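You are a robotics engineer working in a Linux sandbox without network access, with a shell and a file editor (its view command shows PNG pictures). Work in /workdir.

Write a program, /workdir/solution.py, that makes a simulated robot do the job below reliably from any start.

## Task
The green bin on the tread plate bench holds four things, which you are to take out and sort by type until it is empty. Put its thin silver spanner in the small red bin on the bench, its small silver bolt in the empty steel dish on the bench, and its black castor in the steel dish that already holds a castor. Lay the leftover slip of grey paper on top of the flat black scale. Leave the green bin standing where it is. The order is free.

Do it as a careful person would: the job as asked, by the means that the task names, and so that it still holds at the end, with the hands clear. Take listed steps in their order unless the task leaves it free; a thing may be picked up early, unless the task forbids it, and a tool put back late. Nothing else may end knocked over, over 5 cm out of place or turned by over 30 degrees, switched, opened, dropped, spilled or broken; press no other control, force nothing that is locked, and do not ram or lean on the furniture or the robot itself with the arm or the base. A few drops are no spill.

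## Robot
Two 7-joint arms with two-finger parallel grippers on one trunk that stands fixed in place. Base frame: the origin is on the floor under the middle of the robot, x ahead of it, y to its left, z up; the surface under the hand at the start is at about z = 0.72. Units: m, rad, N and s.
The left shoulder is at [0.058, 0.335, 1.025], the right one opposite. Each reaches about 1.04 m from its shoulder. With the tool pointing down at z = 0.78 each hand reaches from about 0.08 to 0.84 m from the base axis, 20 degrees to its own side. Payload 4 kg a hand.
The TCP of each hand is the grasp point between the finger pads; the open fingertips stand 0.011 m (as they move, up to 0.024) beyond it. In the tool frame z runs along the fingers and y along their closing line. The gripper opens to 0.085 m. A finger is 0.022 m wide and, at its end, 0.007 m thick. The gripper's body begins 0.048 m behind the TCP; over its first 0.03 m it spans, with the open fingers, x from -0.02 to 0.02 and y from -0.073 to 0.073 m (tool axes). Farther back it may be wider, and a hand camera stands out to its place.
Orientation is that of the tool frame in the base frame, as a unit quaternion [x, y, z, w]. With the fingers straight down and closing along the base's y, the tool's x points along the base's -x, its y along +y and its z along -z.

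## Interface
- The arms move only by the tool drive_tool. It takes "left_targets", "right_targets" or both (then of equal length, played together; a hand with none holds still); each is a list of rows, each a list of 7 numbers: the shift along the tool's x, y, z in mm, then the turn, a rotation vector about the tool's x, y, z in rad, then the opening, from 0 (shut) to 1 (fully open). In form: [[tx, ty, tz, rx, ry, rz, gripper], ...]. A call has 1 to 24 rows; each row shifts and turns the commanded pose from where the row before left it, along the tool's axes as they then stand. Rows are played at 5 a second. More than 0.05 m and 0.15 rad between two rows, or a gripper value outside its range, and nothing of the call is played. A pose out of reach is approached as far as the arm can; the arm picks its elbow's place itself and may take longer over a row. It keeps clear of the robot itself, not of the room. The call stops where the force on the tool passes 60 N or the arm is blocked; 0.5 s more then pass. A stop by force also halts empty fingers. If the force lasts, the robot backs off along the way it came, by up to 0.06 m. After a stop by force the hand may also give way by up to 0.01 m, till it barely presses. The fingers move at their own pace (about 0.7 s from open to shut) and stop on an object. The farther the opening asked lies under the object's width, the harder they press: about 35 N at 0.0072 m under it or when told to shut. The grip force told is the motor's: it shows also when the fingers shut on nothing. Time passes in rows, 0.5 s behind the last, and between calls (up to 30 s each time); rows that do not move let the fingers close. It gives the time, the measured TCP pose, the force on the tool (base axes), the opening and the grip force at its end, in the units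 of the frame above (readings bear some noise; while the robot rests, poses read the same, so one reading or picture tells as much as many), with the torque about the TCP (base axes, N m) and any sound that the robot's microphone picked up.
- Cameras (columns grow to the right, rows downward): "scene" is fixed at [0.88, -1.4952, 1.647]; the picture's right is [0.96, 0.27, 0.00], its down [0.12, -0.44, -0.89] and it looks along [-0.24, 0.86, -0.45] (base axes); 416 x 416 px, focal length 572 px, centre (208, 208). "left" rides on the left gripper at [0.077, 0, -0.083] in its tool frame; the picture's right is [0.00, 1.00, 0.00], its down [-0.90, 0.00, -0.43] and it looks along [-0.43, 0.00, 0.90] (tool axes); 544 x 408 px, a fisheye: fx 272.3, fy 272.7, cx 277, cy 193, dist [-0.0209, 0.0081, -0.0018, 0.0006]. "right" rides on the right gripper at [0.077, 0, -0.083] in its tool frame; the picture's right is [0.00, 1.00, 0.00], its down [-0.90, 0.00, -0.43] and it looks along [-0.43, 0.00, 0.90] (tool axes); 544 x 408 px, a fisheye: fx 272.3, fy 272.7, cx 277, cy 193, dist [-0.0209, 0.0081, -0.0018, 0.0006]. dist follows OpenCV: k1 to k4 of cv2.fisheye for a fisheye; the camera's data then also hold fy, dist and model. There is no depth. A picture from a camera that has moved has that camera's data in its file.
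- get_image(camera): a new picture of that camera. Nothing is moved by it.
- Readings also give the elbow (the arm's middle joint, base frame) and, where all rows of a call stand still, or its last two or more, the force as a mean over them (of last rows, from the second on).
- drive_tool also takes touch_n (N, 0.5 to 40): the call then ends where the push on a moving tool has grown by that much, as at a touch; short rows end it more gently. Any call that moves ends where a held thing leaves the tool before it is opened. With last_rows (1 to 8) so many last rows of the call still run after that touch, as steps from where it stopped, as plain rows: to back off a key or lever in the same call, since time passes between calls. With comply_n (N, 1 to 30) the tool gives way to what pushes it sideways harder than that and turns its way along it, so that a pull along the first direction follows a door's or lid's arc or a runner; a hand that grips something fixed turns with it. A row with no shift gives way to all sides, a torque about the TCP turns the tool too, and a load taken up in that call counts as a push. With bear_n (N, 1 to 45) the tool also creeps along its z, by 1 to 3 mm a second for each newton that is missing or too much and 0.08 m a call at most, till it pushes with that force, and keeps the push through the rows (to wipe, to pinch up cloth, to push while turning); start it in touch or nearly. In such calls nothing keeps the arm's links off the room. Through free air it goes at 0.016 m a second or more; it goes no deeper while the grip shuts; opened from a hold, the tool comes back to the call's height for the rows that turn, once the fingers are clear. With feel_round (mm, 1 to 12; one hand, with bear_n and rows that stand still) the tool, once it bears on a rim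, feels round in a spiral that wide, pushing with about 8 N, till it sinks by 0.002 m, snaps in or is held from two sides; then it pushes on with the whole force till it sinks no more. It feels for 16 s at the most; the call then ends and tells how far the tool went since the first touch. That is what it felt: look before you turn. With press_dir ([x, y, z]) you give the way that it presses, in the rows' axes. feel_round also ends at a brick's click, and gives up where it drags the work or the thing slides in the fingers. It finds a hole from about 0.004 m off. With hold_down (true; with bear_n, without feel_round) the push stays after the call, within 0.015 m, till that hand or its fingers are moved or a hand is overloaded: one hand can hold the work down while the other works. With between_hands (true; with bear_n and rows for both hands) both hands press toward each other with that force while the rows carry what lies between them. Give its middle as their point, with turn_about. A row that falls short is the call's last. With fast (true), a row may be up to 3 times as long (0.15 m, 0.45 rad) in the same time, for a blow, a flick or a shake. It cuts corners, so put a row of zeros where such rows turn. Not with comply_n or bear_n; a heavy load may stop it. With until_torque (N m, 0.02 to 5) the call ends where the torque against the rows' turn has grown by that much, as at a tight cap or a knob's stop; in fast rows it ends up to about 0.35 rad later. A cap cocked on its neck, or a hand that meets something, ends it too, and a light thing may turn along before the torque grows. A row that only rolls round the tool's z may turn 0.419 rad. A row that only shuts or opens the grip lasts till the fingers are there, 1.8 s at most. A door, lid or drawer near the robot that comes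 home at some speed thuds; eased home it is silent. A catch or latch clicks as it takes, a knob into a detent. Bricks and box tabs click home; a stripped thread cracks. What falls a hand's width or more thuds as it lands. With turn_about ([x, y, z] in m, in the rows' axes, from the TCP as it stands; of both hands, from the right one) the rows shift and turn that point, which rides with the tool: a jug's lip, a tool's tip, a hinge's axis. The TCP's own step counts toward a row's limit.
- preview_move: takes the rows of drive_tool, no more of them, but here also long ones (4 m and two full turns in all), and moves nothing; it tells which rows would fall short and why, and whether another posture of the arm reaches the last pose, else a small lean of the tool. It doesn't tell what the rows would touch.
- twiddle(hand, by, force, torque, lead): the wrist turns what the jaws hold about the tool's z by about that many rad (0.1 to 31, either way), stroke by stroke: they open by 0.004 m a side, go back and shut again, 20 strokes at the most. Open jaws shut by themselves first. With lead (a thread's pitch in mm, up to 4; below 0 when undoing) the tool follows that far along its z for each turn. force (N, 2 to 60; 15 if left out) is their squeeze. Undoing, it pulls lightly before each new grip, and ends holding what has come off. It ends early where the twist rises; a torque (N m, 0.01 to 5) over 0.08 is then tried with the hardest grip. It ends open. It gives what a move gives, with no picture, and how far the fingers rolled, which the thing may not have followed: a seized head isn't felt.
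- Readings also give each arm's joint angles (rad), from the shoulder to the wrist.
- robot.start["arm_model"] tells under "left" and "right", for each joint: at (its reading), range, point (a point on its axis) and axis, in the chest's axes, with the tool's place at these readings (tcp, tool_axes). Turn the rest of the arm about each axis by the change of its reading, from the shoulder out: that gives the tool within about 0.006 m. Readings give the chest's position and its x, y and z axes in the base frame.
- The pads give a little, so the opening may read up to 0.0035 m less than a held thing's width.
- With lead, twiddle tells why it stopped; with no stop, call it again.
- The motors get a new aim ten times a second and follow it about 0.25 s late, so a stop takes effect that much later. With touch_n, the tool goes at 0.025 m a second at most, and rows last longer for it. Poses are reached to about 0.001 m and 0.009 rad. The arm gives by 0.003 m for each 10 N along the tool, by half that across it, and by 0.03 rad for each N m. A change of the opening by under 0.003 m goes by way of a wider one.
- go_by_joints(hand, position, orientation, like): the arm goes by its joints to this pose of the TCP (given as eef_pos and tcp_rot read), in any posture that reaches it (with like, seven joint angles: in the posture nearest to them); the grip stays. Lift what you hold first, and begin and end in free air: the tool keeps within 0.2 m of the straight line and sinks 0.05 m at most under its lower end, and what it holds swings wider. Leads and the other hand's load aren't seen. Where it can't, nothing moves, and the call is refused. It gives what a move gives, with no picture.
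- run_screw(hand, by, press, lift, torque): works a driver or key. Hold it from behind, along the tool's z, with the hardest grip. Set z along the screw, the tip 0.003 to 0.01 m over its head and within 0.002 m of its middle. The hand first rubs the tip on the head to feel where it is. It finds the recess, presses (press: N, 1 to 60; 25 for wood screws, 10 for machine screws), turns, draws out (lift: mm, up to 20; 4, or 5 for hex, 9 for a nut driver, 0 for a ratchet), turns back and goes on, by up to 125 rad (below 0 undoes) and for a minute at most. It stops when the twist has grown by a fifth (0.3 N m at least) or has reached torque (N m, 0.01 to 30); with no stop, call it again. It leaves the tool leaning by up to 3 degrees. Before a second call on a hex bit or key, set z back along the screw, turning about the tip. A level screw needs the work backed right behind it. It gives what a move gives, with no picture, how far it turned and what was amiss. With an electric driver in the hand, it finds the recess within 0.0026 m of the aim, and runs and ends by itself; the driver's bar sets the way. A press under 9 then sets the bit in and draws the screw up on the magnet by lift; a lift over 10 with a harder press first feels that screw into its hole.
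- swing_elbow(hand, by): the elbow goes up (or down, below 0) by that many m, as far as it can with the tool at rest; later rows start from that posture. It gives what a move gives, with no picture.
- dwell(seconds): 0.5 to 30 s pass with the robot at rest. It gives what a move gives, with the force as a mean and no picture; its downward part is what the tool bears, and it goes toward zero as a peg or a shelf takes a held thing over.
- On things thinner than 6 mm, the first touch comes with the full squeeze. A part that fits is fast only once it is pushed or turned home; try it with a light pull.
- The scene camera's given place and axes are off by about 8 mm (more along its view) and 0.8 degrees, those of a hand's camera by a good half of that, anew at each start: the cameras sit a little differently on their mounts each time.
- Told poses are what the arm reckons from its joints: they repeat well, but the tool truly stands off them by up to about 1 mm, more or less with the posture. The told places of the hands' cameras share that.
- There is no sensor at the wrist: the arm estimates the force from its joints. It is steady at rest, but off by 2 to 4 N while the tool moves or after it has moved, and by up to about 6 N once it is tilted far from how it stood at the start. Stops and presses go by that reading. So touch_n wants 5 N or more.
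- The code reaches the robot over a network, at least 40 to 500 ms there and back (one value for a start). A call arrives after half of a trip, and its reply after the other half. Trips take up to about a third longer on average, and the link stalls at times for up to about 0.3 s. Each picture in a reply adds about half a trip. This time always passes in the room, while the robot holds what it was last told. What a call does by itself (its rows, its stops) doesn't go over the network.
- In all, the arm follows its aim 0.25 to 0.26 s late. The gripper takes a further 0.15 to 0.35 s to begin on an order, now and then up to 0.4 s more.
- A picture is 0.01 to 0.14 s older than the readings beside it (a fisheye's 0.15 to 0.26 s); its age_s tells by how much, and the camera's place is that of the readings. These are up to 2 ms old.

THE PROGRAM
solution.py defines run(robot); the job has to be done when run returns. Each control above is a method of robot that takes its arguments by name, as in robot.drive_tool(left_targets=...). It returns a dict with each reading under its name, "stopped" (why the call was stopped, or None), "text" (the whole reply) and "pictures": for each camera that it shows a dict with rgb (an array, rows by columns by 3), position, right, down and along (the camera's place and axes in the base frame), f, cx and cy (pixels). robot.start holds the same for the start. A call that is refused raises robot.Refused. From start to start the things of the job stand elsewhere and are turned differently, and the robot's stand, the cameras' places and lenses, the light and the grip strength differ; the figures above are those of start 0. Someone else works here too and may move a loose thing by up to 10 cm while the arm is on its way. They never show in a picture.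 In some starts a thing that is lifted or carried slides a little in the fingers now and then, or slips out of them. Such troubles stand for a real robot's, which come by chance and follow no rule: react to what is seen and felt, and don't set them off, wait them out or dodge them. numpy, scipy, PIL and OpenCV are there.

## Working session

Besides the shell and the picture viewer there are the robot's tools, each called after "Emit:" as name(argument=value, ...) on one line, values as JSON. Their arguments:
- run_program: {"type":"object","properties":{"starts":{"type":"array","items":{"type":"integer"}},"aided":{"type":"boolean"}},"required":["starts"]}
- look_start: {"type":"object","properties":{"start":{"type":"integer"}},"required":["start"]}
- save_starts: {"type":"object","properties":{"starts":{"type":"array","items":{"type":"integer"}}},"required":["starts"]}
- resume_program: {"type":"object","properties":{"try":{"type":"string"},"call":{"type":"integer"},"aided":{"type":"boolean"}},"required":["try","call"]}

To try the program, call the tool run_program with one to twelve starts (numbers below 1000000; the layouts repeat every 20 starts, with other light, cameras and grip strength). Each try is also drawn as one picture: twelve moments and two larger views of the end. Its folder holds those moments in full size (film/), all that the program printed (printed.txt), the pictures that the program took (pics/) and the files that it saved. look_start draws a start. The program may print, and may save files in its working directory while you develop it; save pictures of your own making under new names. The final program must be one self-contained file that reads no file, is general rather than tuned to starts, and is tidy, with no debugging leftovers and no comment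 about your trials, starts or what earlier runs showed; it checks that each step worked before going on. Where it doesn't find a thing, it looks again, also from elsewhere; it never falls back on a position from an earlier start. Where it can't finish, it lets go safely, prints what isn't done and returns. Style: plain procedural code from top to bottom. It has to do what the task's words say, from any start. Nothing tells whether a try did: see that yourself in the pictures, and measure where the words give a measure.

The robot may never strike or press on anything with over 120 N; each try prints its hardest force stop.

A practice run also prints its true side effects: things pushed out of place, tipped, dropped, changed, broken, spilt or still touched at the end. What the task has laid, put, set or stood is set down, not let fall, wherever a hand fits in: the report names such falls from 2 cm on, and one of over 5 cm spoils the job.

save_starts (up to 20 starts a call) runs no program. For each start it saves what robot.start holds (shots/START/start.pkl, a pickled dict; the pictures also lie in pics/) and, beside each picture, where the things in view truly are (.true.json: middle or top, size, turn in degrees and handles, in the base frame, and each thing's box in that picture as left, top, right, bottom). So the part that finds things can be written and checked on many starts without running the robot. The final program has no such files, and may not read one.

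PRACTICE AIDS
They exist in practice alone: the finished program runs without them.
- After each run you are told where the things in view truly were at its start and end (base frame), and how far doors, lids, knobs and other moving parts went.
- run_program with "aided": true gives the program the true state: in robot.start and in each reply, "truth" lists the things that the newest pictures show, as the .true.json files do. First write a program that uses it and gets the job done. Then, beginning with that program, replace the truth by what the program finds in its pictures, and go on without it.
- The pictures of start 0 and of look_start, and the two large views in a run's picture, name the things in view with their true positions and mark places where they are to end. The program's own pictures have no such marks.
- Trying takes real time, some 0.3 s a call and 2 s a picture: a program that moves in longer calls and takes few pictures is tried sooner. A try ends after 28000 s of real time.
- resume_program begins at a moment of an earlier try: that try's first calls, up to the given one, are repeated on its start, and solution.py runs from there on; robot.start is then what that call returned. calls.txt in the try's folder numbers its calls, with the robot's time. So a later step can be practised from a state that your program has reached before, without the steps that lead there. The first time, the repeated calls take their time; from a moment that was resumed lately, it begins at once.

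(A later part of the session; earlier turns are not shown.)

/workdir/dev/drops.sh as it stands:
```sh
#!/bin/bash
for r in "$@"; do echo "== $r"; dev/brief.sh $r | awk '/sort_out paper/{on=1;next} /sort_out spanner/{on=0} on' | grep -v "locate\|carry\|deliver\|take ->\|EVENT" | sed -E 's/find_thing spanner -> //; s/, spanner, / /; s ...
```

```bash
cd /workdir && wc -l src/*.py && cat src/a_head.py src/g_grasp.py
```

```text
   49 src/a_head.py
  117 src/b_shapes.py
  153 src/c_camera.py
  228 src/d_match.py
  141 src/e_move.py
  182 src/f_find.py
  258 src/g_grasp.py
  148 src/h_job.py
  103 src/z_debug.py
 1379 total
"""Empty the green bin: castor to the other castor, paper to the scale, spanner to the red bin,
bolt to the empty dish.

The hand cameras are first calibrated on the tread plate. Everything is then found by fitting its
shape to pictures taken from several sides. Each thing is picked, carried, set down by touch and
looked for again where it belongs; what is missed, moved or dropped is found anew and retried.
Lengths are in metres and angles in radians, in the base frame unless said otherwise.
"""
from itertools import product

import cv2
import numpy as np
from scipy.optimize import least_squares, minimize
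from scipy.spatial.transform import Rotation

BENCH = 0.72
WALL = 0.004
# Half width, half length, height, where the side walls begin to slope, height of the front.
BIN_SIZE = {"green bin": (0.1, 0.15, 0.14, -0.085, 0.063), "red bin": (0.065, 0.1, 0.1, -0.04, 0.045)}
DISH_RADIUS, DISH_HEIGHT, DISH_FLOOR, DISH_FLOOR_RADIUS = 0.075, 0.042, 0.014, 0.06
SCALE_HEIGHT = 0.018
AXLE, WHEEL_TRAIL = 0.041, 0.014
CASTOR_OFFSET = 0.029  # from the middle of a dish that two castors share

TARGET = {"castor": "castor dish", "paper": "scale", "spanner": "red bin", "bolt": "empty dish"}
FIXTURES = ("green bin", *TARGET.values())
ATTEMPTS = 12
LEAST_QUALITY = 0.25  # of a fit that counts as a sighting
SURE_QUALITY = {"castor": 0.36, "paper": 0.45, "spanner": 0.45, "bolt": 0.45}
HELD_GAP = {"castor": (0.012, 0.08), "paper": (0.0006, 0.006), "spanner": (0.003, 0.018), "bolt": (0.0045, 0.024)}
RELEASE = {"castor": 0.011, "paper": 0.032, "spanner": 0.006, "bolt": 0.014}  # how far the fingers open to let go
ASIDE = {"castor": 0.055, "paper": 0.055, "spanner": 0.025, "bolt": 0}  # off its target, for the camera to see that
SAG = {"castor": 0.015, "paper": 0.06, "spanner": 0.012, "bolt": 0.005}  # how far a held thing may droop or slide

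SIDE = {"left": 1, "right": -1}
SHOULDER = {hand: np.array([0.058, 0.335 * side, 1.025]) for hand, side in SIDE.items()}
ARM_REACH, HAND_LENGTH = 0.728, 0.3015  # shoulder to wrist, wrist to TCP
WRIST_RANGE = 2.5
WIDE_OPEN = 0.085
CLEAR_HEIGHT = BENCH + 0.2  # a TCP this high takes the empty hand over everything
UP = np.array([0.0, 0.0, 1.0])

STATE = {}  # the robot and its latest reading
MOUNT = {}  # for each hand, its camera's true shift and turn on the mount
BALANCE = {}  # for each hand, the gain that its camera needs and its colour cast
OPENING = {}  # for each hand, the opening asked of it
HELD = {}  # for each hand that holds something, its grasp
FAINT = []  # places of faint sightings that have come to nothing so far
WORLD = {}  # poses of the bins, the dishes, the scale and the other castor


# ---------------------------------------------------------------- picking and placing

def obstacles(near, without=None):
    """Points on the walls and the other castor around a place."""
    points = np.vstack([placed(SOLIDS[name], WORLD[name]) for name in SOLIDS if name in WORLD and name != without])
    return points[np.linalg.norm(points[:, :2] - near[:2], axis=1) < 0.2]


def clearance(points, position, axes, width):
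    local, boxes = ((points - position) @ axes)[:, None], gripper_boxes(width)
    outside = np.maximum(boxes[:, :3] - local, local - boxes[:, 3:]).max(2)
    return outside.min(initial=1.0)


def grips(shape, failures):
    """Ways to take a thing: the fingertips' spot in its own frame, the tool's turn, the width, a cost.

    A castor is taken by its wheel; one that has fallen, or keeps escaping, is taken whole. The spanner
    is taken near its balance point, or it would swing down between the fingers.
    """
    if shape == "castor" and failures % 3 < 2:
        return [((WHEEL_TRAIL, 0, AXLE - 0.018), 0, 0.036, 0),
                ((WHEEL_TRAIL, 0, AXLE - 0.008), np.pi / 2, 0.052, 0.006)]
    if "castor" in shape:
        return [((x, 0, 0), 0, 0.06, abs(x) / 20) for x in (0, 0.01, -0.01)] + [((0, 0, 0), np.pi / 2, 0.068, 0.006)]
    if "spanner" in shape:
        return [((x, 0, 0), 0, 0.015, abs(x) / 15) for x in (0.002, -0.007, 0.009, -0.016)]
    if shape == "bolt":
        return [((0, 0, 0), 0, 0.012, 0), ((0, 0, 0), np.pi / 2, 0.022, 0.003),
                ((0, 0, 0), 0.6, 0.02, 0.002), ((0, 0, 0), -0.6, 0.02, 0.002)]
    return [((x, y, 0), np.pi / 2, 0, abs(y) / 10) for x in (-0.03, 0.03) for y in (0, -0.016, 0.016)]


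def grasp_options(hand, shape, pose, failed):
    """The grasps in reach, each with a cost; one that has failed costs more.

    The tool may lean about its closing line. It can also open wide and stand to one side of a flat
    thing, which the fingers then sweep along, or tilt sideways where the fingertips are off the floor.
    """
    leans, options = (0, -0.17, 0.17, -0.35, 0.35, -0.52, 0.52), []
    sides = (0, -0.01, 0.01, -0.02, 0.02, -0.029, 0.029) if shape == "bolt" or "spanner" in shape else (0,)
    propped = pose[2] > level_at(pose) + 0.012
    for spot, yaw, width, base_cost in grips(shape, len(failed)):
        low = spot[2] == 0
        tilts = (0, -0.06, 0.06, -0.12, 0.12, -0.2, 0.2) if not low else leans[:5] if propped else (0,)
        for flip, lean, tilt, side, spare in product((0, np.pi), leans, tilts, sides, (0.018, 0.011)):
            square = pose_axes(pose) @ tool_axes(yaw + flip) @ turn((0, lean, 0))
            axes, opening = square @ turn((tilt, 0, 0)), width + 2 * abs(side) + spare
            pad = np.array([-0.008 * np.sign(lean) * low, 0, fingertip(width)])
            position = placed(spot, pose) + side * axes[:, 1] - axes @ pad
            roll = abs(wrist_roll(hand, position, axes))
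            if roll > WRIST_RANGE or axes[2, 2] > -0.75 or opening > WIDE_OPEN or not in_reach(hand, position, axes):
                continue
            cost = base_cost + 0.008 * abs(lean) + 0.015 * abs(tilt) + 0.0002 * roll
            cost += (0.2 if propped else 0.04) * abs(side)
            cost += 0.5 * (0.018 - spare) if shape != "paper" else float(spare < 0.018) + 0.3 * overhang(position)
            cost += 0.001 * sum(np.linalg.norm(old["position"] - position) < 0.005
                                and np.vdot(old["axes"], axes) > 2.98 for old in failed)
            options.append((cost, {
                "shape": shape, "pose": pose, "position": position, "axes": axes, "width": width,
                "opening": opening, "low": low, "turn": square.T @ pose_axes(pose),
                "shift": pad - square.T @ pose_axes(pose) @ spot}))
    return sorted(options, key=lambda option: option[0])


def plan_grasp(hand, shape, pose, failed=(), without=None):
    """The grasp that keeps the hand clearest of the walls at the least cost, or None."""
    points, best, best_score = obstacles(pose, without), None, -0.1
    for cost, grasp in grasp_options(hand, shape, pose, failed):
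        if 0.009 - cost <= best_score:
            break
        sink = grasp["axes"][:, 2] * (fingertip(grasp["width"]) - fingertip(grasp["opening"]))
        room = clearance(points, grasp["position"] + sink, grasp["axes"], grasp["opening"])
        if room > 0.002 and min(room, 0.009) - cost > best_score:
            best, best_score = grasp, min(room, 0.009) - cost
    return best


def come_down(hand, position, axes, opening):
    """Bring the empty hand down to a pose from straight above it."""
    rise(hand)
    OPENING[hand] = opening
    move(hand, (*position[:2], max(CLEAR_HEIGHT, position[2] + 0.1)), axes)
    if move(hand, position, axes, step=0.02, touch=9) > 0.006:
        raise RuntimeError("the hand met something on its way down")


def touch_down(hand, depth):
    """Lower the hand gently by up to a depth; returns whether it met something."""
    position, axes = tool_pose(hand)
    move(hand, position - UP * depth, axes, step=0.004, touch=5)
    return bool(STATE["reading"]["stopped"])


def sweep(hand, width):
    """Narrow the fingers while their tips skim the floor, drawing the hand back as they lengthen."""
    rows = [row(hand, (0, 0, -0.001))]
    for narrower in np.linspace(OPENING[hand], width, 12)[1:]:
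        longer = fingertip(narrower) - fingertip(OPENING[hand])
        OPENING[hand] = narrower
        rows.append(row(hand, (0, 0, -longer)))
    drive(hand, rows)


def slid(pose, lengths):
    """A pose, slid by each of some lengths along its own x."""
    return [np.array([*placed((x, 0, 0), pose), *pose[3:]]) for x in lengths]


def check_in_place(hand, grasp):
    """With the fingers round a thing in the green bin, see that it is still where it was found."""
    shape, expected = grasp["shape"], grasp["pose"]
    if shape not in ("castor", "paper", "spanner") or not holds("green bin", expected):
        return
    view = within("green bin", look(hand))
    pose, quality = fit_shape(shape, [view], [bin_evidence(shape, view)], slid(expected, (0, -0.02, 0.02, -0.04, 0.04)))
    if quality < 0.3 or np.linalg.norm(pose[:2] - expected[:2]) > 0.008:
        raise RuntimeError("it is no longer where it was seen")


def measure_spanner(hand, grasp, view):
    """See against the red bin how far along the spanner is really held; it has little room there."""
    position, axes = tool_pose(hand)
    along = axes @ grasp["turn"][:, 0]
    expected = np.array([*position + axes @ grasp["shift"], np.arctan2(along[1], along[0]), -np.arcsin(along[2]), 0])
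    guesses = [pose for guess in slid(expected, (0, -0.02, 0.02)) for pose in turned(guess, 2)]
    pose, quality = fit_shape(grasp["shape"], [within("red bin", view)], [1 - red(view)], guesses)
    if quality > 0.45:
        grasp["shift"] += grasp["turn"][:, 0] * ((pose - expected)[:3] @ along)


def shut(hand, grasp):
    """Shut the fingers and see by their gap that they have the thing."""
    set_opening(hand, 0)
    least, most = HELD_GAP[grasp["shape"].split()[0]]
    if not grasp["low"]:
        least, most = grasp["width"] - 0.014, grasp["width"] + 0.006
    if not least < finger_gap(hand) < most:
        raise RuntimeError("the fingers did not close on it as they should")
    HELD[hand] = {**grasp, "empty": min(least, 0.002)}


def take(hand, grasp, check=True):
    """Bring the fingers down round a thing and shut them on it; for a low grasp they feel for the floor."""
    come_down(hand, grasp["position"] + UP * 0.006 * grasp["low"], grasp["axes"], grasp["opening"])
    sink = fingertip(grasp["width"]) - fingertip(grasp["opening"])
    on_floor = grasp["low"] and touch_down(hand, 0.016 + sink)
    if check:
        check_in_place(hand, grasp)
    if on_floor and sink > 0.002:
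        sweep(hand, grasp["width"] + 0.006)
        touch_down(hand, 0.006)
    if on_floor:
        drive(hand, [row(hand)] * 2, bear_n=7)
        set_opening(hand, 0, rows=4, bear_n=7)
    shut(hand, grasp)


def nudge(hand, shape, pose):
    """Draw a thing away from the walls that keep the hand off it, under the shut fingertips."""
    points, options = obstacles(pose), []
    ways = [0.04 * direction(angle) for angle in np.arange(16) * np.pi / 8]
    way = max(ways, key=lambda way: np.linalg.norm((points - pose[:3] - way)[:, :2], axis=1).min(initial=1.0)
              - 2 * overhang(pose[:3] + way))
    top = np.vstack(SHAPES[shape])[:, 2].max()
    along = (0, 0.03, -0.03, 0.058, -0.072) if "spanner" in shape else (WHEEL_TRAIL * (shape == "castor"),)
    for x, yaw, lean in product(along, np.arange(16) * np.pi / 8, (0, -0.2, 0.2, -0.35, 0.35, -0.5, 0.5)):
        axes = tool_axes(yaw) @ turn((0, lean, 0))
        position = placed((x, 0, top), pose) - axes @ [-0.009 * np.sign(lean), 0, fingertip(0)]
        if abs(wrist_roll(hand, position, axes)) < WRIST_RANGE and in_reach(hand, position, axes):
            room = min(clearance(points, position + share * way, axes, 0) for share in (0, 1))
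            options.append((min(room, 0.005) - 0.004 * abs(lean) - 0.02 * abs(x), room, position, axes))
    _, room, position, axes = max(options, key=lambda option: option[0], default=(0, -1, None, None))
    if room < -0.002:
        raise RuntimeError("there is no room for the hand")
    come_down(hand, position + UP * 0.008, axes, 0)
    if touch_down(hand, 0.03):
        rows = [row(hand)] * 2 + rows_to(hand, tool_pose(hand)[0] + way, axes, 0.004)
        drive(hand, rows, bear_n=7, press_dir=(-axes[2]).tolist())
    rise(hand)


def carry(hand, grasp, goal, last_axes):
    """Lift a held thing and bring it over a goal; returns the height that it is carried at.

    Should it slip, it does least harm if it is low and not swinging round. So it is kept unturned
    where the wrist allows that, and it goes over the green bin's walls only where they are in its way.
    """
    position, axes = tool_pose(hand)
    steady = abs(wrist_roll(hand, position, axes) + bearing(hand, position) - bearing(hand, goal)) < WRIST_RANGE
    corners = (grasp["shift"] + np.vstack(SHAPES[grasp["shape"]]) @ grasp["turn"].T) @ axes.T
    swept = cv2.convexHull(np.float32(np.vstack([corners[:, :2] + end[:2] for end in (position, goal)])))
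    tops = [z for x, y, z in placed(SOLIDS["green bin"], WORLD["green bin"])
            if not steady or cv2.pointPolygonTest(swept, (x, y), True) > -0.02]
    lowest = corners[:, 2].min() - SAG[grasp["shape"].split()[0]]
    height = max([BENCH + BIN_SIZE["red bin"][2], *tops]) + 0.022 - lowest
    rise(hand, height, step=0.025)
    move(hand, (*goal[:2], height), axes if steady else last_axes)
    return height


def plan_set_down(hand, grasp, goals, without=None):
    """The hand's pose that puts the held thing at the handiest of some (place, yaw) goals."""
    options = []
    for place, yaw in goals:
        axes = turn(UP * yaw) @ grasp["turn"].T
        for _ in range(3):
            axes = reaching(hand, place - axes @ grasp["shift"], axes)
        position = place - axes @ grasp["shift"]
        room = clearance(obstacles(place, without), position, axes, finger_gap(hand) + 0.01)
        roll = abs(wrist_roll(hand, position, axes))
        swing = abs(wrist_roll(hand, position, axes) - wrist_roll(hand, *tool_pose(hand)))
        cost = 0.02 * np.linalg.norm(yaw_and_lean(axes)[1]) + 0.0005 * swing + (roll > WRIST_RANGE)
        options.append((np.clip(room, 0, 0.008) - cost, position, axes))
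    return max(options, key=lambda option: option[0])[1:]


def let_go(hand, by, rows=1):
    """Open the fingers by so much and lift the hand away."""
    HELD.pop(hand, None)
    OPENING[hand] = finger_gap(hand)
    set_opening(hand, min(finger_gap(hand) + by, WIDE_OPEN), rows)
    rise(hand, tool_pose(hand)[0][2] + 0.04, step=0.015)
    rise(hand)


def set_down(hand, grasp, position, axes):
    """Lower a held thing from above its place till it touches, and release it there."""
    name = grasp["shape"].split()[0]
    if tool_pose(hand)[0][2] > position[2] + 0.11:
        move(hand, position + UP * 0.1, axes, step=0.025)
    goal = position + UP * (0.003 if name == "paper" else -0.008)
    for _ in range(2):
        left = move(hand, goal, axes, step=0.005, touch=5)
        if left < 0.015:
            break
    if left > 0.045:
        raise RuntimeError("it met something above its place")
    if name == "spanner" and left > 0.012:
        # The knuckles rest on a rim; they need some room to open.
        move(hand, tool_pose(hand)[0] + UP * 0.003, axes)
    let_go(hand, RELEASE[name], 4 if name == "paper" else 1)


def wind_up(hand):
    """After a failed step, leave the hand empty and above everything; a load goes back where it was."""
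    try:
        if hand in HELD:
            grasp = HELD[hand]
            travel(hand, (*grasp["position"][:2], CLEAR_HEIGHT + 0.05), grasp["axes"], step=0.025)
            set_down(hand, grasp, grasp["position"], grasp["axes"])
            return
    except RuntimeError:
        if hand in HELD:
            touch_down(hand, tool_pose(hand)[0][2] - BENCH - 0.01)
    let_go(hand, 0.012)
```

```bash
cd /workdir && cat src/f_find.py src/h_job.py
```

```text
# ---------------------------------------------------------------- finding

def holds(name, point, margin=0.0):
    """Whether a point lies over a bin, a dish or the scale, by a margin."""
    x, y, _ = np.abs((point[:3] - WORLD[name][:3]) @ pose_axes(WORLD[name]))
    if "dish" in name:
        return np.hypot(x, y) < DISH_RADIUS - margin
    wide, long = BIN_SIZE[name][:2] if name in BIN_SIZE else (0.084, 0.108)
    return x < wide - margin and y < long - margin


def floor_of(name):
    return BENCH + (WALL if "bin" in name else DISH_FLOOR if "dish" in name else SCALE_HEIGHT)


def level_at(point):
    """The height of whatever a thing at this point would lie on."""
    return max([floor_of(name) for name in FIXTURES if name in WORLD and holds(name, point)], default=BENCH)


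def overhang(point):
    """How far a point lies on the robot's side of the green bin, where the bench may end."""
    return max(0.0, WORLD["green bin"][0] - BIN_SIZE["green bin"][0] - point[0])


def has_castor(views, dish):
    """Whether the middle of a dish is much darker than the rest of its floor."""
    middle = brightness(views, placed(ring(0.012, DISH_FLOOR + 0.01), dish))
    return middle < 0.6 * brightness(views, placed(ring(0.05, DISH_FLOOR), dish))


def find_fixture(name, views, centre, half):
    """Poses near a centre at which the views show a bin, a dish or the scale, each with a quality.

    A quality of 1 or more leaves no doubt; the best comes first.
    """
    if name in BIN_SIZE:
        evidence = [(green if name == "green bin" else red)(view) for view in views]
        guesses = search_shape(name, views, evidence, centre, half + 0.15, BENCH, 2)
        guesses += [WORLD[name]] if name in WORLD else []
        fits, least, sure = [fit_shape(name, views, evidence, turned(guess, 2)) for guess in guesses], 0.62, 0.7
    elif name == "scale":
        fits = [fit for fit in find_outlines(name, views, centre, half, 3) if display_glow(views, fit[0]) > 1.2]
        least, sure = 0.3, 0.44
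    else:
        fits, least, sure = find_outlines("dish", views, centre, half, 2), 0.4, 0.5
    return sorted([(pose, quality / sure) for pose, quality in fits if quality > least], key=lambda fit: -fit[1])


def refind(name, views):
    """Bring a fixture's pose up to date; returns whether the views showed it."""
    fits = find_fixture(name, views, WORLD[name], 0.11)
    if fits:
        if name == "castor dish" and "other castor" in WORLD:
            WORLD["other castor"][:2] += fits[0][0][:2] - WORLD[name][:2]
        WORLD[name] = fits[0][0]
    return bool(fits)


def survey():
    """Calibrate both cameras and find the fixtures, looking from more places while one is in doubt."""
    qualities, calibrated = dict.fromkeys(FIXTURES, 0), dict.fromkeys(SIDE, False)
    for x, y in ((0.55, 0.3), (0.66, 0.15), (0.48, 0.48), (0.68, 0.42), (0.45, 0.08)):
        for hand, side in SIDE.items():
            spot = np.array([x, y * side])
            views = look_around(hand, spot, BENCH + 0.28)
            if not calibrated[hand]:
                views += look_around(hand, spot + (0.05, 0), BENCH + 0.22)
                calibrated[hand] = calibrate(hand, views, spot)
            park(hand)
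            for name in FIXTURES:
                for pose, quality in find_fixture(name, views, spot, 0.32):
                    wrong_dish = "dish" in name and has_castor(views, pose) != (name == "castor dish")
                    if quality > qualities[name] and not wrong_dish:
                        WORLD[name], qualities[name] = pose, quality
        if min(qualities.values()) >= 1 and all(calibrated.values()):
            return


def silhouette(view, name):
    """The pixels of a view that show a bin."""
    z, xy = BENCH + BIN_SIZE[name][2], grid(WORLD[name], 0.5, 0.002)
    mask = draw(parts_at(name, WORLD[name]), camera_pose(view)[0], xy, z)
    return np.float32(sample(mask, (on_plane(view, pixel_grid(view), z)[..., 1::-1] - xy[0, 0, ::-1]) / 0.002) > 0.5)


def within(name, view):
    """A view in which only the pixels of a bin count."""
    return {**view, "clear": view["clear"] * cv2.erode(silhouette(view, name), disc(7))}


def fit_thing(shape, views, evidence, guess):
    """Fit a loose thing; unless it is plainly raised or tilted, it lies on what is under it."""
    pose, quality = fit_shape(shape, views, evidence, turned(guess, 8 if "castor" in shape else 2), raised=True)
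    quality *= min(1, 1.2 * np.cos(pose[4]))  # seen end on, a shape fits any speck
    level = level_at(pose)
    flat = fit_shape(shape, views, evidence, [np.array([*pose[:2], level, pose[3], 0, pose[5]])])
    return (pose, quality) if pose[2] > level + 0.005 and quality > 1.15 * flat[1] else flat


def locate(name, views, evidence, centre, half, level):
    """Where and in which posture the evidence shows a loose thing best: its quality, shape and pose."""
    if name == "bolt":
        evidence = [small_blobs(image) for image in evidence]
    lines = search_spanner(views, evidence, centre, half) if name == "spanner" else None
    best = (-1.0, None, None)
    for shape in [shape for shape in SHAPES if shape.startswith(name)]:
        for guess in lines or search_shape(shape, views, evidence, centre, half, level, 2 if shape == name else 1):
            pose, quality = fit_thing(shape, views, evidence, guess)
            best = max(best, (quality, shape, pose), key=lambda fit: fit[0])
        if shape == name and best[0] > 0.55:
            break
    return best


def bin_evidence(name, view):
    return dark_not_green(view) if "castor" in name else not_green(view, doubt=4)


def find_in_bin(hand, name, z):
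    views = look_around(hand, WORLD["green bin"], z)
    refind("green bin", views)
    views = [within("green bin", view) for view in views]
    evidence = [bin_evidence(name, view) for view in views]
    return locate(name, views, evidence, WORLD["green bin"], 0.2, floor_of("green bin"))


def novelty(name, before, after):
    """What has come into a view since an earlier one, leaving out the bins and what they uncover."""
    shadow, gaps = (0.8, 15) if name == "castor" else (1, 5)
    image = cv2.morphologyEx(change(before, after, shadow), cv2.MORPH_CLOSE, disc(gaps))
    image *= not_green(after) * (1 - red(after))
    if "red bin" in WORLD:
        image *= 1 - cv2.dilate(red(before), disc(5)) * (1 - cv2.erode(silhouette(after, "red bin"), disc(5)))
    return image


def find_by_change(hand, name, spot, z, before):
    """Look again from above a spot and find a thing that was not in the earlier views."""
    after = look_around(hand, spot, z)
    for fixture in FIXTURES[1:]:
        if fixture in WORLD and np.linalg.norm(WORLD[fixture][:2] - spot) < 0.12:
            refind(fixture, after)
    evidence = [novelty(name, old, new) for old, new in zip(before, after)]
    return locate(name, after, evidence, spot, 0.15 if name == "bolt" else 0.26, BENCH + 0.01)


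def has_arrived(name, pose):
    """Whether a thing lies well within its target, and is not propped up on it."""
    target = TARGET[name]
    lies = name == "castor" or pose[2] < floor_of(target) + (0.014 if name == "spanner" else 0.025)
    return lies and holds(target, pose, 0.04 if name == "paper" else 0.01)


def find_thing(hand, name, references, near, attempt, delivered):
    """Look for a thing in the green bin and where references were taken, nearest places first.

    Returns the quality, shape and pose of the best fit; the shape is None if nothing fits. Less is
    asked of a fit on the target when the thing has just been set down there, and a faint one that
    has twice come to nothing is passed over.
    """
    best = (LEAST_QUALITY, None, None)
    places = [(WORLD["green bin"][:2], BENCH + 0.21, None), *references]
    places.sort(key=lambda place: np.linalg.norm(place[0] - near[:2]))
    for spot, z, before in places + [(None, BENCH + (0.17, 0.27)[attempt % 2], None)]:
        found = find_by_change(hand, name, spot, z, before) if before else find_in_bin(hand, name, z)
        if found[0] > SURE_QUALITY[name] or delivered and found[0] > LEAST_QUALITY / 2 and has_arrived(name, found[2]):
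            return found
        if sum(np.linalg.norm(found[2][:2] - old) < 0.02 for old in FAINT) < 2:
            best = max(best, found, key=lambda fit: fit[0])
    return best


def find_other_castor(views):
    evidence = [dark(view) for view in views]
    guess = search_shape("castor", views, evidence, WORLD["castor dish"], 0.07, floor_of("castor dish"), 1)[0]
    pose, quality = fit_shape("castor", views, evidence, turned(guess, 8))
    if quality < 0.2:
        raise RuntimeError("the other castor is not seen clearly")
    return pose


# ---------------------------------------------------------------- the job

def plate_directions(castor):
    return [castor[3] + castor[5] + k * np.pi / 2 for k in range(4)]


def room_direction(hand):
    """The way that the other castor is to give: square to its plate, along its axle, away from the robot."""
    other = WORLD["other castor"]
    return direction(max(plate_directions(other), key=lambda angle: (
        abs(np.sin(angle - other[3])) + 0.2 * np.cos(angle - bearing(hand, other)))))


def make_room(hand):
    """Slide the other castor to one side of its dish, so that a second one can stand beside it."""
    for attempt in range(4):
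        try:
            views = look_around(hand, WORLD["castor dish"], BENCH + 0.2)
            refind("castor dish", views)
            other = WORLD["other castor"] = find_other_castor(views)
            away, middle = room_direction(hand), np.array([*WORLD["castor dish"][:2], other[2]])
            grasp = plan_grasp(hand, "castor", other, without="other castor")
            if (other[:3] - middle) @ away > CASTOR_OFFSET - 0.009 or attempt == 3 or grasp is None:
                return
            take(hand, grasp)
            position, axes = plan_set_down(hand, grasp, [(middle + CASTOR_OFFSET * away, other[3])], "other castor")
            rise(hand, tool_pose(hand)[0][2] + 0.008)
            move(hand, position + UP * 0.008, axes, step=0.01)
            set_down(hand, grasp, position, axes)
        except RuntimeError as trouble:
            print(f"making room in the dish: {trouble}")
            if hand in HELD:
                touch_down(hand, 0.02)
            let_go(hand, 0.012)


def goals_for(hand, name, grasp):
    """The places and yaws at which a thing may be set down on its target."""
    target = WORLD[TARGET[name]]
    place = np.array([*target[:2], floor_of(TARGET[name])])
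    if name == "castor" and "other castor" in WORLD:
        # The plates stand square to each other; a wheel may trail outward, a fallen castor lies alongside.
        away, least = room_direction(hand), -1.5 if grasp["shape"] == "castor" else -0.5
        yaws = [yaw - grasp["pose"][5] for yaw in plate_directions(WORLD["other castor"])]
        return [(place - CASTOR_OFFSET * away, yaw) for yaw in yaws if least < direction(yaw) @ away < 0.71]
    if name == "castor":
        place -= CASTOR_OFFSET * direction(bearing(hand, place))
    if name == "paper":
        place += 0.008 * direction(target[3] + np.pi / 2)  # away from the tare button
    count = 2 if name in ("paper", "spanner") else 8
    return [(place, target[3] + np.pi / 2 + 2 * np.pi * k / count) for k in range(count)]


def deliver(hand, name, grasp):
    """Carry the held thing to its target, see once more where that stands, and set the thing down there."""
    target = TARGET[name]
    position, axes = plan_set_down(hand, grasp, goals_for(hand, name, grasp))
    height = carry(hand, grasp, WORLD[target], axes)
    for aside, higher in ((ASIDE[name], 0), (0.02, 0.06)):
        move(hand, (*(WORLD[target][:2] - aside * axes[:2, 0]), height + higher), axes)
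        view = look(hand)
        if refind(target, [view]):
            break
    if name == "spanner":
        measure_spanner(hand, grasp, view)
    position, axes = plan_set_down(hand, grasp, goals_for(hand, name, grasp))
    move(hand, (*position[:2], height), axes, step=0.03)
    set_down(hand, grasp, position, axes)


def take_references(hand, target):
    """Pictures of a target and of the way to it; they show later where a thing has come to lie."""
    start, end, references = WORLD["green bin"][:2], WORLD[target][:2], []
    count = round(np.linalg.norm(end - start) / 0.17)
    for spot in np.linspace(end, start, max(count, 1), endpoint=False):
        z = BENCH + (0.26 if references else 0.22)
        references.append((spot, z, look_around(hand, spot, z)))
    refind(target, references[0][2])
    return references


def sort_out(hand, name):
    """Take one thing from the green bin to where it belongs; returns whether it got there."""
    if name == "castor":
        make_room(hand)
    references = take_references(hand, TARGET[name])
    near, delivered, unseen, failed, FAINT[:] = WORLD["green bin"], False, 0, [], []
    for attempt in range(ATTEMPTS):
        try:
            quality, shape, pose = find_thing(hand, name, references, near, attempt, delivered)
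            if shape is None:
                unseen += 1
                if delivered or unseen == 3:
                    return delivered
                raise RuntimeError("it is not seen")
            if has_arrived(name, pose):
                return True
            faint = quality < SURE_QUALITY[name]
            if faint:
                FAINT.append(pose[:2])
            else:
                delivered = False
            grasp = plan_grasp(hand, shape, pose, failed)
            if holds(TARGET[name], pose, 0.01) and name != "paper" and (grasp is None or faint or len(failed) > 1):
                print(f"{name}: it is in the {TARGET[name]}, but propped up")
                return True
            if grasp is None:
                if faint and pose[2] > level_at(pose) + 0.005:
                    raise RuntimeError("it is not seen clearly")
                nudge(hand, shape, pose)
            else:
                stayed = any(np.linalg.norm(old["pose"][:2] - pose[:2]) < 0.005 for old in failed)
                failed.append(grasp)
                take(hand, grasp, check=not stayed)
                delivered, failed, FAINT[:] = False, [], []
                deliver(hand, name, grasp)
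                delivered = True
            near = tool_pose(hand)[0]
        except RuntimeError as trouble:
            print(f"{name}: {trouble}")
            near = HELD[hand]["position"] if hand in HELD else tool_pose(hand)[0]
            wind_up(hand)
    return delivered


def run(robot):
    STATE.update(robot=robot, reading=robot.start)
    undone = list(TARGET)
    try:
        for hand in SIDE:
            MOUNT[hand], OPENING[hand] = np.zeros(6), WIDE_OPEN
            BALANCE[hand] = balance(robot.start["pictures"][hand])
            park(hand)
        survey()
        # What one thing hinders in the first round is free in the second.
        for name in list(TARGET) * 2:
            if name in undone and "green bin" in WORLD and TARGET[name] in WORLD:
                hand = "left" if WORLD[TARGET[name]][1] > 0 else "right"
                if sort_out(hand, name):
                    undone.remove(name)
                park(hand)
    except (RuntimeError, robot.Refused) as trouble:
        print(f"stopped: {trouble}")
        for hand in list(HELD):
            wind_up(hand)
    print("not done: " + ", ".join(undone) if undone else "all four things are sorted")
```

```bash
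cd /workdir && cat dev/brief.sh; dev/brief.sh runs/025_start112 | awk '$1+0>640' | cut -c1-260; tail -20 runs/025_start112/printed.txt; ls runs/025_start112
```

```text
#!/bin/bash
# brief.sh run from to : compact log
grep -v '    fit\|find_fixture\|let_go\|touch_down\|PRINT\|calibrate' $1/log.txt | awk -v a=${2:-0} -v b=${3:-99999} '$1>=a && $1<=b' | sed -E 's/\{position.*\} ->/->/; s/ +/ /g; s/RuntimeError//; s/(\.[0-9]{3})[0-9]+/\1/g; s/(left|right) //; s/ 0\. 0\. \]/]/; s/position=//; s/opening=/o/; s/ width=[0-9.]+//; s/yaw\/lean=//' | cut -c1-170
 640.5 locate spanner <68,69,70> -> (0.616, spanner, [ 0.559 -0.182 0.757 5.629 0.393 0. ]) 
 640.5 find_thing spanner -> (0.616, spanner, [ 0.559 -0.182 0.757 5.629 0.393 0. ]) TRUE [0.561, -0.183, 0.759] yaw -38.0 tilt 32
 640.5 plan_grasp spanner {[ 0.555 -0.174 0.788] o0.033 [145. 11. 32.]}
 662.3 take -> None tcp [ 0.555 -0.176 0.779] gap 0.005
 675.3 DROPPED spanner tcp [ 0.564 -0.412 0.887] gap 0.015
 675.3 carry RAISED ('test drop') tcp [ 0.564 -0.412 0.887] gap 0.015
 675.3 deliver RAISED ('test drop') tcp [ 0.564 -0.412 0.887] gap 0.015
 693.1 locate spanner <71,72,73> -> (0.376, spanner, [ 0.599 -0.318 0.776 1.973 0.763 0. ]) 
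 709.9 locate spanner <74,75,76> -> (0.431, spanner, [ 0.598 -0.317 0.776 1.987 0.817 0. ]) 
 726.1 locate spanner <77,78,79> -> (0.429, spanner, [ 0.470 -0.104 0.815 1.809 -0.702 0. ]) 
 743.5 locate spanner <80,81,82> -> (0.169, spanner on its edge, [ 0.572 -0.093 0.753 2.279 -0.671 0. ]) 
 760.9 locate spanner <83,84,85> -> (0.126, spanner, [ 0.580 -0.070 0.806 2.131 -0.872 0. ]) 
 760.9 find_thing spanner -> (0.431, spanner, [ 0.598 -0.317 0.776 1.987 0.817 0. ]) TRUE [0.597, -0.312, 0.78] yaw 113.0 tilt 137 MOVED partsF 221mm 149deg MOVED greenT 
 760.9 plan_grasp spanner {[ 0.589 -0.296 0.790] o0.033 [114. -34. -15.]}
 779.7 take -> None tcp [ 0.589 -0.296 0.779 ] gap 0.014
 783.5 carry -> 0.926 tcp [ 0.564 -0.413 0.925] gap 0.014
 786.6 measure [ 5.737 -0. -0.984] now [ 0.552 -0.41 0.901] TRUE [0.553, -0.409, 0.915] yaw 166.0 tilt 167
 802.0 deliver spanner -> None tcp [ 0.553 -0.410 0.920] gap 0.019
 813.3 locate spanner <87,88,89> -> (0.730, spanner, [ 0.563 -0.412 0.724 2.852]) 
 813.3 find_thing spanner -> (0.730, spanner, [ 0.563 -0.412 0.724 2.852]) TRUE [0.563, -0.412, 0.728] yaw 163.0 tilt 179
 813.3 sort_out spanner -> True 
 862.7 locate bolt <96,97,98> -> (0.127, bolt, [0.491 0.056 0.724 3.418]) 
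 879.1 locate bolt <99,100,101> -> (0.127, bolt, [ 0.521 -0.066 0.724 3.132]) 
 895.5 locate bolt <102,103,104> -> (0.090, bolt, [ 0.557 -0.092 0.724 0.472]) 
 910.1 locate bolt <105,106,107> -> (0.107, bolt, [0.491 0.057 0.724 0.032]) 
 910.1 find_thing bolt -> (0.25, None, None) TRUE ?
 929.2 locate bolt <108,109,110> -> (0.120, bolt, [0.491 0.056 0.724 0.245]) 
 945.9 locate bolt <111,112,113> -> (0.137, bolt, [ 0.593 -0.114 0.724 2.947]) 
 962.5 locate bolt <114,115,116> -> (0.077, bolt, [ 0.406 -0.098 0.72 1.642]) 
 977.1 locate bolt <117,118,119> -> (0.139, bolt, [0.491 0.057 0.724 0.191]) 
 977.1 find_thing bolt -> (0.25, None, None) TRUE ?
 996.3 locate bolt <120,121,122> -> (0.118, bolt, [0.491 0.056 0.724 0.202]) 
1013.0 locate bolt <123,124,125> -> (0.138, bolt, [ 0.593 -0.115 0.724 -0.089]) 
1029.3 locate bolt <126,127,128> -> (0.025, bolt, [ 0.545 -0.096 0.724 2.977]) 
1044.1 locate bolt <129,130,131> -> (0.352, bolt, [ 0.413 -0.171 0.72 1.643]) 
1044.1 find_thing bolt -> (0.352, bolt, [ 0.413 -0.171 0.72 1.643]) TRUE ?
1044.1 plan_grasp bolt {[ 0.413 -0.171 0.744] o0.038 [129. 0. -0.]}
1067.6 take RAISED ('the fingers did not close on it as they should') tcp [ 0.413 -0.172 0.735] gap 0.000
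1082.0 locate bolt <132,133,134> -> (0.093, bolt, [ 0.618 -0.100 0.724 0.377]) 
1097.9 locate bolt <135,136,137> -> (0.144, bolt, [ 0.594 -0.115 0.724 -0.006]) 
1113.9 locate bolt <138,139,140> -> (0.126, bolt, [0.491 0.056 0.724 0.201]) 
1130.2 locate bolt <141,142,143> -> (0.144, bolt, [0.491 0.056 0.724 0.194]) 
1130.2 find_thing bolt -> (0.25, None, None) TRUE ?
1130.2 sort_out bolt -> False 
1178.0 locate bolt <150,151,152> -> (0.120, bolt, [0.491 0.055 0.724 0.380]) 
1194.4 locate bolt <153,154,155> -> (0.115, bolt, [ 0.546 -0.089 0.724 1.551]) 
1210.7 locate bolt <156,157,158> -> (0.036, bolt, [ 0.435 -0.169 0.72 1.748]) 
1225.3 locate bolt <159,160,161> -> (0.360, bolt, [ 0.412 -0.168 0.72 1.766]) 
1225.3 find_thing bolt -> (0.360, bolt, [ 0.412 -0.168 0.72 1.766]) TRUE ?
1225.3 plan_grasp bolt {[ 0.405 -0.175 0.744] o0.058 [136. 0. -0.]}
1252.7 take RAISED ('the fingers did not close on it as they should') tcp [ 0.404 -0.176 0.731] gap 0.000
1267.3 locate bolt <162,163,164> -> (0.070, bolt, [ 0.545 -0.095 0.724 -0.047]) 
1283.0 locate bolt <165,166,167> -> (0.120, bolt, [ 0.527 -0.030 0.724 1.736]) 
1298.7 locate bolt <168,169,170> -> (0.115, bolt, [0.491 0.056 0.724 0.248]) 
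1314.9 locate bolt <171,172,173> -> (0.142, bolt, [0.491 0.057 0.724 0.266]) 
1314.9 find_thing bolt -> (0.25, None, None) TRUE ?
1333.9 locate bolt <174,175,176> -> (0.123, bolt, [0.490 0.056 0.724 0.177]) 
1350.6 locate bolt <177,178,179> -> (0.165, bolt, [ 0.513 -0.032 0.738 1.578]) 
1366.8 locate bolt <180,181,182> -> (0.086, bolt, [ 0.566 -0.098 0.724 1.042]) 
1381.2 locate bolt <183,184,185> -> (0.096, bolt, [0.490 0.056 0.724 0.156]) 
1381.2 find_thing bolt -> (0.25, None, None) TRUE ?
1399.8 locate bolt <186,187,188> -> (0.127, bolt, [0.492 0.056 0.724 0.163]) 
1416.2 locate bolt <189,190,191> -> (0.126, bolt, [ 0.676 -0.019 0.72 1.537]) 
1432.4 locate bolt <192,193,194> -> (0.066, bolt, [ 0.438 -0.198 0.734 1.896]) 
1446.9 locate bolt <195,196,197> -> (0.168, bolt, [0.491 0.056 0.724 0.250]) 
1446.9 find_thing bolt -> (0.25, None, None) TRUE ?
1446.9 sort_out bolt -> False 
calls.txt
film
film.png
log.txt
meta.pkl
pics
printed.txt
solution.py
```

```bash
cd /workdir && cat dev/show.py src/z_debug.py && python dev/show.py runs/025_start112 3 1 68 69 70 71 72 73; sed -n 1,60p runs/025_start112/printed.txt
```

```text
import sys; sys.path.insert(0,'/workdir/dev')
from lab import *
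m=tags(sys.argv[1]); ids=[int(a) for a in sys.argv[4:]]
ims=[]
for i in ids:
    im=cv2.imread(m[i]['file'])[...,::-1].copy(); cv2.putText(im,str(i),(5,25),0,0.9,(255,255,0),2); ims.append(im)
save(ims,int(sys.argv[2]),sc=float(sys.argv[3]))


# DEBUG (not part of the final program)
import pickle, time, traceback
_META = []
def _log(*a):
    with open('log.txt', 'a') as f: print('%6.1f' % STATE['reading']['clock'], *a, file=f)
def _fmt(v):
    if isinstance(v, np.ndarray): return np.array2string(v, precision=4, suppress_small=True, max_line_width=200) if v.size < 8 else '<arr>'
    if isinstance(v, dict): return '{' + ' '.join(f'{k}={_fmt(v[k])}' for k in ('position', 'opening', 'side', 'width') if k in v) + (' yaw/lean=' + _fmt(np.degrees(np.hstack(yaw_and_lean(v['axes'])))[:3].round()) if 'opening' in v else '') + '}' if 'rgb' not in v else '<view>'
    if isinstance(v, list) and v and (isinstance(v[0], dict) or getattr(v[0], 'size', 0) > 8): return '<%s>' % ','.join(str(x.get('n', '?')) if isinstance(x, dict) else 'e' for x in v)
    if isinstance(v, (list, tuple)): return '(' + ', '.join(_fmt(x) for x in v[:3]) + ')'
    if isinstance(v, (float, np.floating)): return '%.4g' % v
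    return str(v)
def _trace(name, after=None):
    f = globals()[name]
    def g(*a, **k):
        try: r = f(*a, **k)
        except Exception as e:
            _log(name, 'RAISED', repr(e), after(*a) if after else ''); raise
        _log(name, *[_fmt(x) for x in a][:2], '->', _fmt(r), after(*a) if after else ''); return r
    globals()[name] = g
def _hand(hand, *a): return 'tcp %s gap %.4f' % (_fmt(tool_pose(hand)[0]), finger_gap(hand))
for _n in ('find_fixture', 'locate', 'find_other_castor', 'sort_out'): _trace(_n)
_trace('calibrate', lambda h, *a: _fmt(MOUNT[h] * 1000))
_plan = plan_grasp
def plan_grasp(*a, **k):
    r = _plan(*a, **k); _log('plan_grasp', a[1], _fmt(r)); return r
for _n in ('take', 'touch_down', 'let_go', 'deliver'): _trace(_n, _hand)
_fs = fit_shape
def fit_shape(name, views, *a, **k):
    r = _fs(name, views, *a, **k); _log('    fit', name, _fmt(views), _fmt(r)); return r
_drive = drive
def drive(hand, rows, **k):
    try: return _drive(hand, rows, **k)
    finally:
        t = STATE['reading']['text']; s = STATE['reading']['stopped'] or ''
        if s and 'as much as was asked' not in s or 'heard' in t: _log('EVENT', s[:140], [l for l in t.split('\n') if l.startswith('heard')], _hand(hand))
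def look(hand):
    import inspect
    r = STATE['robot'].get_image(camera=hand)
    v = make_view(hand, r['pictures'][hand], *tool_pose(hand), finger_gap(hand)); v['n'] = len(_META)
    _META.append(dict(tag='/'.join(f.function for f in inspect.stack()[1:6] if f.function not in ('g', '<listcomp>')), hand=hand, pos=STATE['reading'][hand + '_eef_pos'], rot=STATE['reading'][hand + '_tcp_rot'],
                      gap=finger_gap(hand), mount={h: m.copy() for h, m in MOUNT.items()}, world={k: p.copy() for k, p in WORLD.items()}, truth=r.get('truth'), clock=STATE['reading']['clock']))
    pickle.dump(_META, open('meta.pkl', 'wb')); return v
def _truth(name):
    key = {'castor': 'bare castor', 'paper': 'paper scrap', 'spanner': 'spanner', 'bolt': 'castor bolt'}[name]
    for m in _META[:-4:-1]:
        for t in m['truth'] or []:
            if t['name'] == key: return 'TRUE %s yaw %s tilt %s' % (t.get('centre'), t.get('yaw'), t.get('tilt'))
    return 'TRUE ?'
_SEEN = {}
def _moved():
    out = ''
    for m in _META[-3:]:
        for t in m['truth'] or []:
            if 'bin' in t['name'] or 'dish' in t['name'] or t['name'] == 'kitchen scale':
                key = t['name'].split()[1] + str(t['centre'][1] > 0)[0]; now = np.array([*t['centre'][:2], t['yaw']]); old = _SEEN.setdefault(key, now)
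                d = now - old; d[2] = (d[2] + 180) % 360 - 180
                if np.hypot(*d[:2]) > 0.003 or abs(d[2]) > 2.5: out += ' MOVED %s %.0fmm %.0fdeg' % (key, 1000 * np.hypot(*d[:2]), d[2]); _SEEN[key] = now
    return out
_ms = measure_spanner
def measure_spanner(hand, grasp, view):
    before = grasp['shift'].copy(); _ms(hand, grasp, view); p, ax = tool_pose(hand)
    _log('measure', _fmt((grasp['shift'] - before) * 1000), 'now', _fmt(p + ax @ grasp['shift']), _truth('spanner'))
_trace('find_thing', lambda h, n, *a: _truth(n) + _moved()); _trace('nudge', _hand)
_trace('carry', _hand)
_DROPS = {}
_deliver = deliver
_drive2 = drive
def drive(hand, rows, **k):
    if 'drop in' not in STATE: return _drive2(hand, rows, **k)
    for i, r in enumerate(rows):
        if np.hypot(*(tool_pose(hand)[1] @ r[:3])[:2]) > 3 or abs(r[5]) > 0.02 or 'touch_n' in k: STATE['drop in'] -= 1
        if STATE['drop in'] < 0:
            del STATE['drop in'], HELD[hand]
            rows = rows[:i + 4]
            OPENING[hand] = min(finger_gap(hand) + 0.012, WIDE_OPEN)
            for r in rows[i:]: r[6] = OPENING[hand] / WIDE_OPEN
            _drive2(hand, rows, **k); _log('DROPPED', STATE['dropping'], _hand(hand))
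            raise RuntimeError('test drop')
    return _drive2(hand, rows, **k)
def deliver(hand, name, grasp):
    if _DROPS.get(name, 0) <= 0: return _deliver(hand, name, grasp)
    _DROPS[name] -= 1
    rng = np.random.default_rng(int(STATE['reading']['clock'] * 1000))
    first = STATE.setdefault('first ' + name, tool_pose(hand))
    if np.linalg.norm(first[0] - tool_pose(hand)[0]) > 1e-6:
        rise(hand, 0.97, step=0.025); move(hand, (*first[0][:2], 0.97), first[1])
        axes = turn(UP * (yaw_and_lean(first[1])[0])) @ tool_axes(0) @ grasp['turn'] @ grasp['turn'].T
        move(hand, (*first[0][:2], 0.86), first[1])
    STATE['drop in'] = rng.integers(1, {'spanner': 15, 'bolt': 7}.get(name, 12)); STATE['dropping'] = name
    try: _deliver(hand, name, grasp)
    finally: STATE.pop('drop in', None)
def print(*a, _p=print, **k):
    if 'file' in k: _p(*a, **k)
    elif _DROPS: _log('PRINT', *a)
    else: _p(*a)
_run = run
def run(robot):
    try: _run(robot)
    except Exception:
        _log(traceback.format_exc()); raise
```

```bash
cd /workdir && dev/drops.sh runs/025_start106 runs/025_start113 runs/025_start104 runs/025_start109
```

```text
== runs/025_start106
 403.3 (.733 [.598 .076 .724 4.700]) T [.6, .075, .728] yaw -9.0 tilt 1
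 403.3  G {[.569 .074 .749 ] o.084 [-91. 0. -0.]}
 428.6 DROP [.574 -.116 .875]
 444.7 (.529 [.574 .024 .762 4.714 -.406]) T [.575, .029, .766] yaw -89.0 tilt 26
 444.7  G {[.574 .032 .786] o.033 [-90. -23. -0.]}
 468.7 DROP [.578 -.270 .878]
 485.1 (.704 [.623 -.176 .72 4.328]) T [.625, -.177, .724] yaw -111.0 tilt 1
 485.1  G {[.65 -.188 .745 ] o.084 [-112. 0. -0.]}
 518.8 DROP [.575 -.194 .877]
 534.9 (.618 [.616 -.070 .72 -.141]) T [.619, -.069, .724] yaw -6.0 tilt 1
 534.9  G None
 561.6 nudge spanner -> None tcp [.646 -.098 .916]
 638.0 (.385 [.640 -.097 .72 6.111]) T [.649, -.097, .724] yaw -7.0 tilt 1 MOVED partsF 99mm 3deg
 638.0  G None
 665.5 nudge spanner -> None tcp [.681 -.097 .916]
 743.0 (.301 [.684 -.138 .801 1.832 -.956]) T [.688, -.096, .724] yaw -7.0 tilt 1
 743.0  G {[.689 -.157 .818] o.033 [-75. 34. 9.]}
 758.0 take RAISED ('the fingers did not close on it as they should') tcp [.689 -.158 .807]
 842.5 (.329 [.681 -.093 .72 3.103]) T [.688, -.096, .724] yaw -7.0 tilt 1
 842.5  G {[.688 -.093 .745 ] o.033 [178. 0. -0.]}
 943.0 (.430, spanner on its edge, [.715 -.037 .72 4.634]) T [.691, -.113, .735] yaw -2.0 tilt 137
 943.0  G on its edge {[.735 -.037 .746 ] o.073 [-94. 10. -1.]}
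 956.1 take RAISED ('the hand met something on its way down') tcp [.737 -.037 .765]
1037.5 (.380 [.688 -.112 .72 3.163]) T [.691, -.112, .734] yaw -2.0 tilt 129
1037.5  G {[.686 -.112 .745 ] o.033 [-179. 0. -0.]}
1071.5 DROP [.580 -.386 .877]
1088.0 (.592 [.566 -.321 .778 2.265 -.642]) T [.571, -.325, .783] yaw 129.0 tilt 137
1088.0  G {[.571 -.327 .803] o.033 [-50. 28. 24.]}
1108.2 measure [9.354 -0.] now [.578 -.409 .904] T [.579, -.414, .92] yaw 85.0 tilt 161
1136.2 (.737 [.590 -.389 .724 1.313]) T [.591, -.388, .728] yaw 75.0 tilt 179
== runs/025_start113
 392.9 (.687 [.548 .076 .724 4.694]) T [.55, .075, .728] yaw -9.0 tilt 1
 392.9  G {[.519 .074 .749 ] o.084 [-91. 0. -0.]}
 42.5 DROP [.513 -.235 .876]
 437.2 (.743 [.550 -.159 .72 4.394]) T [.552, -.161, .724] yaw -108.0 tilt 1
 437.2  G None
 465.2 nudge spanner -> None tcp [.587 -.173 .915]
 475.7 (.688 [.585 -.172 .72 4.105]) T [.587, -.173, .724] yaw -124.0 tilt 1 MOVED redF 4mm -1deg
 475.7  G {[.610 -.171 .745 ] o.073 [-125. 0. -0.]}
 512.1 measure [1.479] now [.520 -.390 .852] T [.521, -.392, .857] yaw -77.0 tilt 1
 514.1 DROP [.514 -.354 .876]
 53.8 (.742 [.514 -.359 .724 4.986]) T [.516, -.36, .728] yaw -74.0 tilt 1 MOVED redF 11mm -4deg
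== runs/025_start104
 429.1 (.708 [.548 .026 .724 4.696]) T [.55, .025, .728] yaw -9.0 tilt 1
 429.1  G {[.519 .024 .749 ] o.084 [-91. 0. -0.]}
 478.6 (.506 [.509 -.216 .755 4.833 -.221]) T [.509, -.211, .757] yaw -83.0 tilt 14
 478.6  G {[.506 -.191 .776] o.033 [-83. -3. -0.]}
 504.9 DROP [.512 -.173 .888]
 54.1 (.483 [.549 -.019 .760 4.767 -.394]) T [.55, -.017, .765] yaw -87.0 tilt 25
 54.1  G {[.540 -.012 .782] o.033 [-83. -20. -22.]}
 568.1 DROP [.502 -.413 .878 ]
 603.0 (.505 [.516 -.302 .78 4.706 -.688]) T [.518, -.297, .778] yaw -9.0 tilt 39 MOVED redF 4mm 1deg
 603.0  G {[.517 -.288 .800] o.033 [-90. -39. 0.]}
 631.3 DROP [.494 -.416 .878]
 648.6 (.727 [.517 -.419 .821 4.313 .011]) T [.518, -.421, .824] yaw -112.0 tilt 1
 648.6  G {[.516 -.421 .846] o.033 [-113. 1. -0.]}
 673.0 DROP [.511 -.194 .877]
 691.4 (.564 [.520 -.136 .768 4.926 .430]) T [.52, -.137, .769] yaw -78.0 tilt 157
 691.4  G {[.523 -.148 .790] o.033 [-78. 24. 5.]}
 729.6 (.589, spanner on its edge, [.481 -.431 .818 4.559 .011]) T [.482, -.43, .828] yaw -98.0 tilt 90
 729.6  G on its edge {[.481 -.433 .843 ] o.033 [81. 1. -0.]}
 754.6 measure [2.356 -0.] now [.477 -.412 .854] T [.474, -.412, .875] yaw -1.0 tilt 90
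 781.9 (.543, spanner on its edge, [.490 -.415 .724 2.968]) T [.496, -.416, .736] yaw -9.0 tilt 90
== runs/025_start109
 391.4 (.697 [.549 .027 .724 4.694]) T [.55, .025, .728] yaw -9.0 tilt 1
 391.4  G {[.520 .025 .749 ] o.084 [-91. 0. -0.]}
 418.9 DROP [.489 -.311 .876]
 435.7 (.560 [.498 -.242 .754 4.684 -.216]) T [.498, -.242, .759] yaw -91.0 tilt 17
 435.7  G {[.507 -.218 .774] o.026 [-92. -2. 20.]}
 465.9 DROP [.474 -.418 .887]
 497.0 (.461, spanner on its edge, [.416 -.459 .798 .801 .495]) T [.449, -.424, .784] yaw -149.0 tilt 133
 497.0  G on its edge None
 523.6 nudge spanner on its edge -> None tcp [.471 -.403 .920]
 532.7 (.562, spanner on its edge, [.461 -.407 .724 -.026]) T [.457, -.408, .737] yaw 178.0 tilt 95
```

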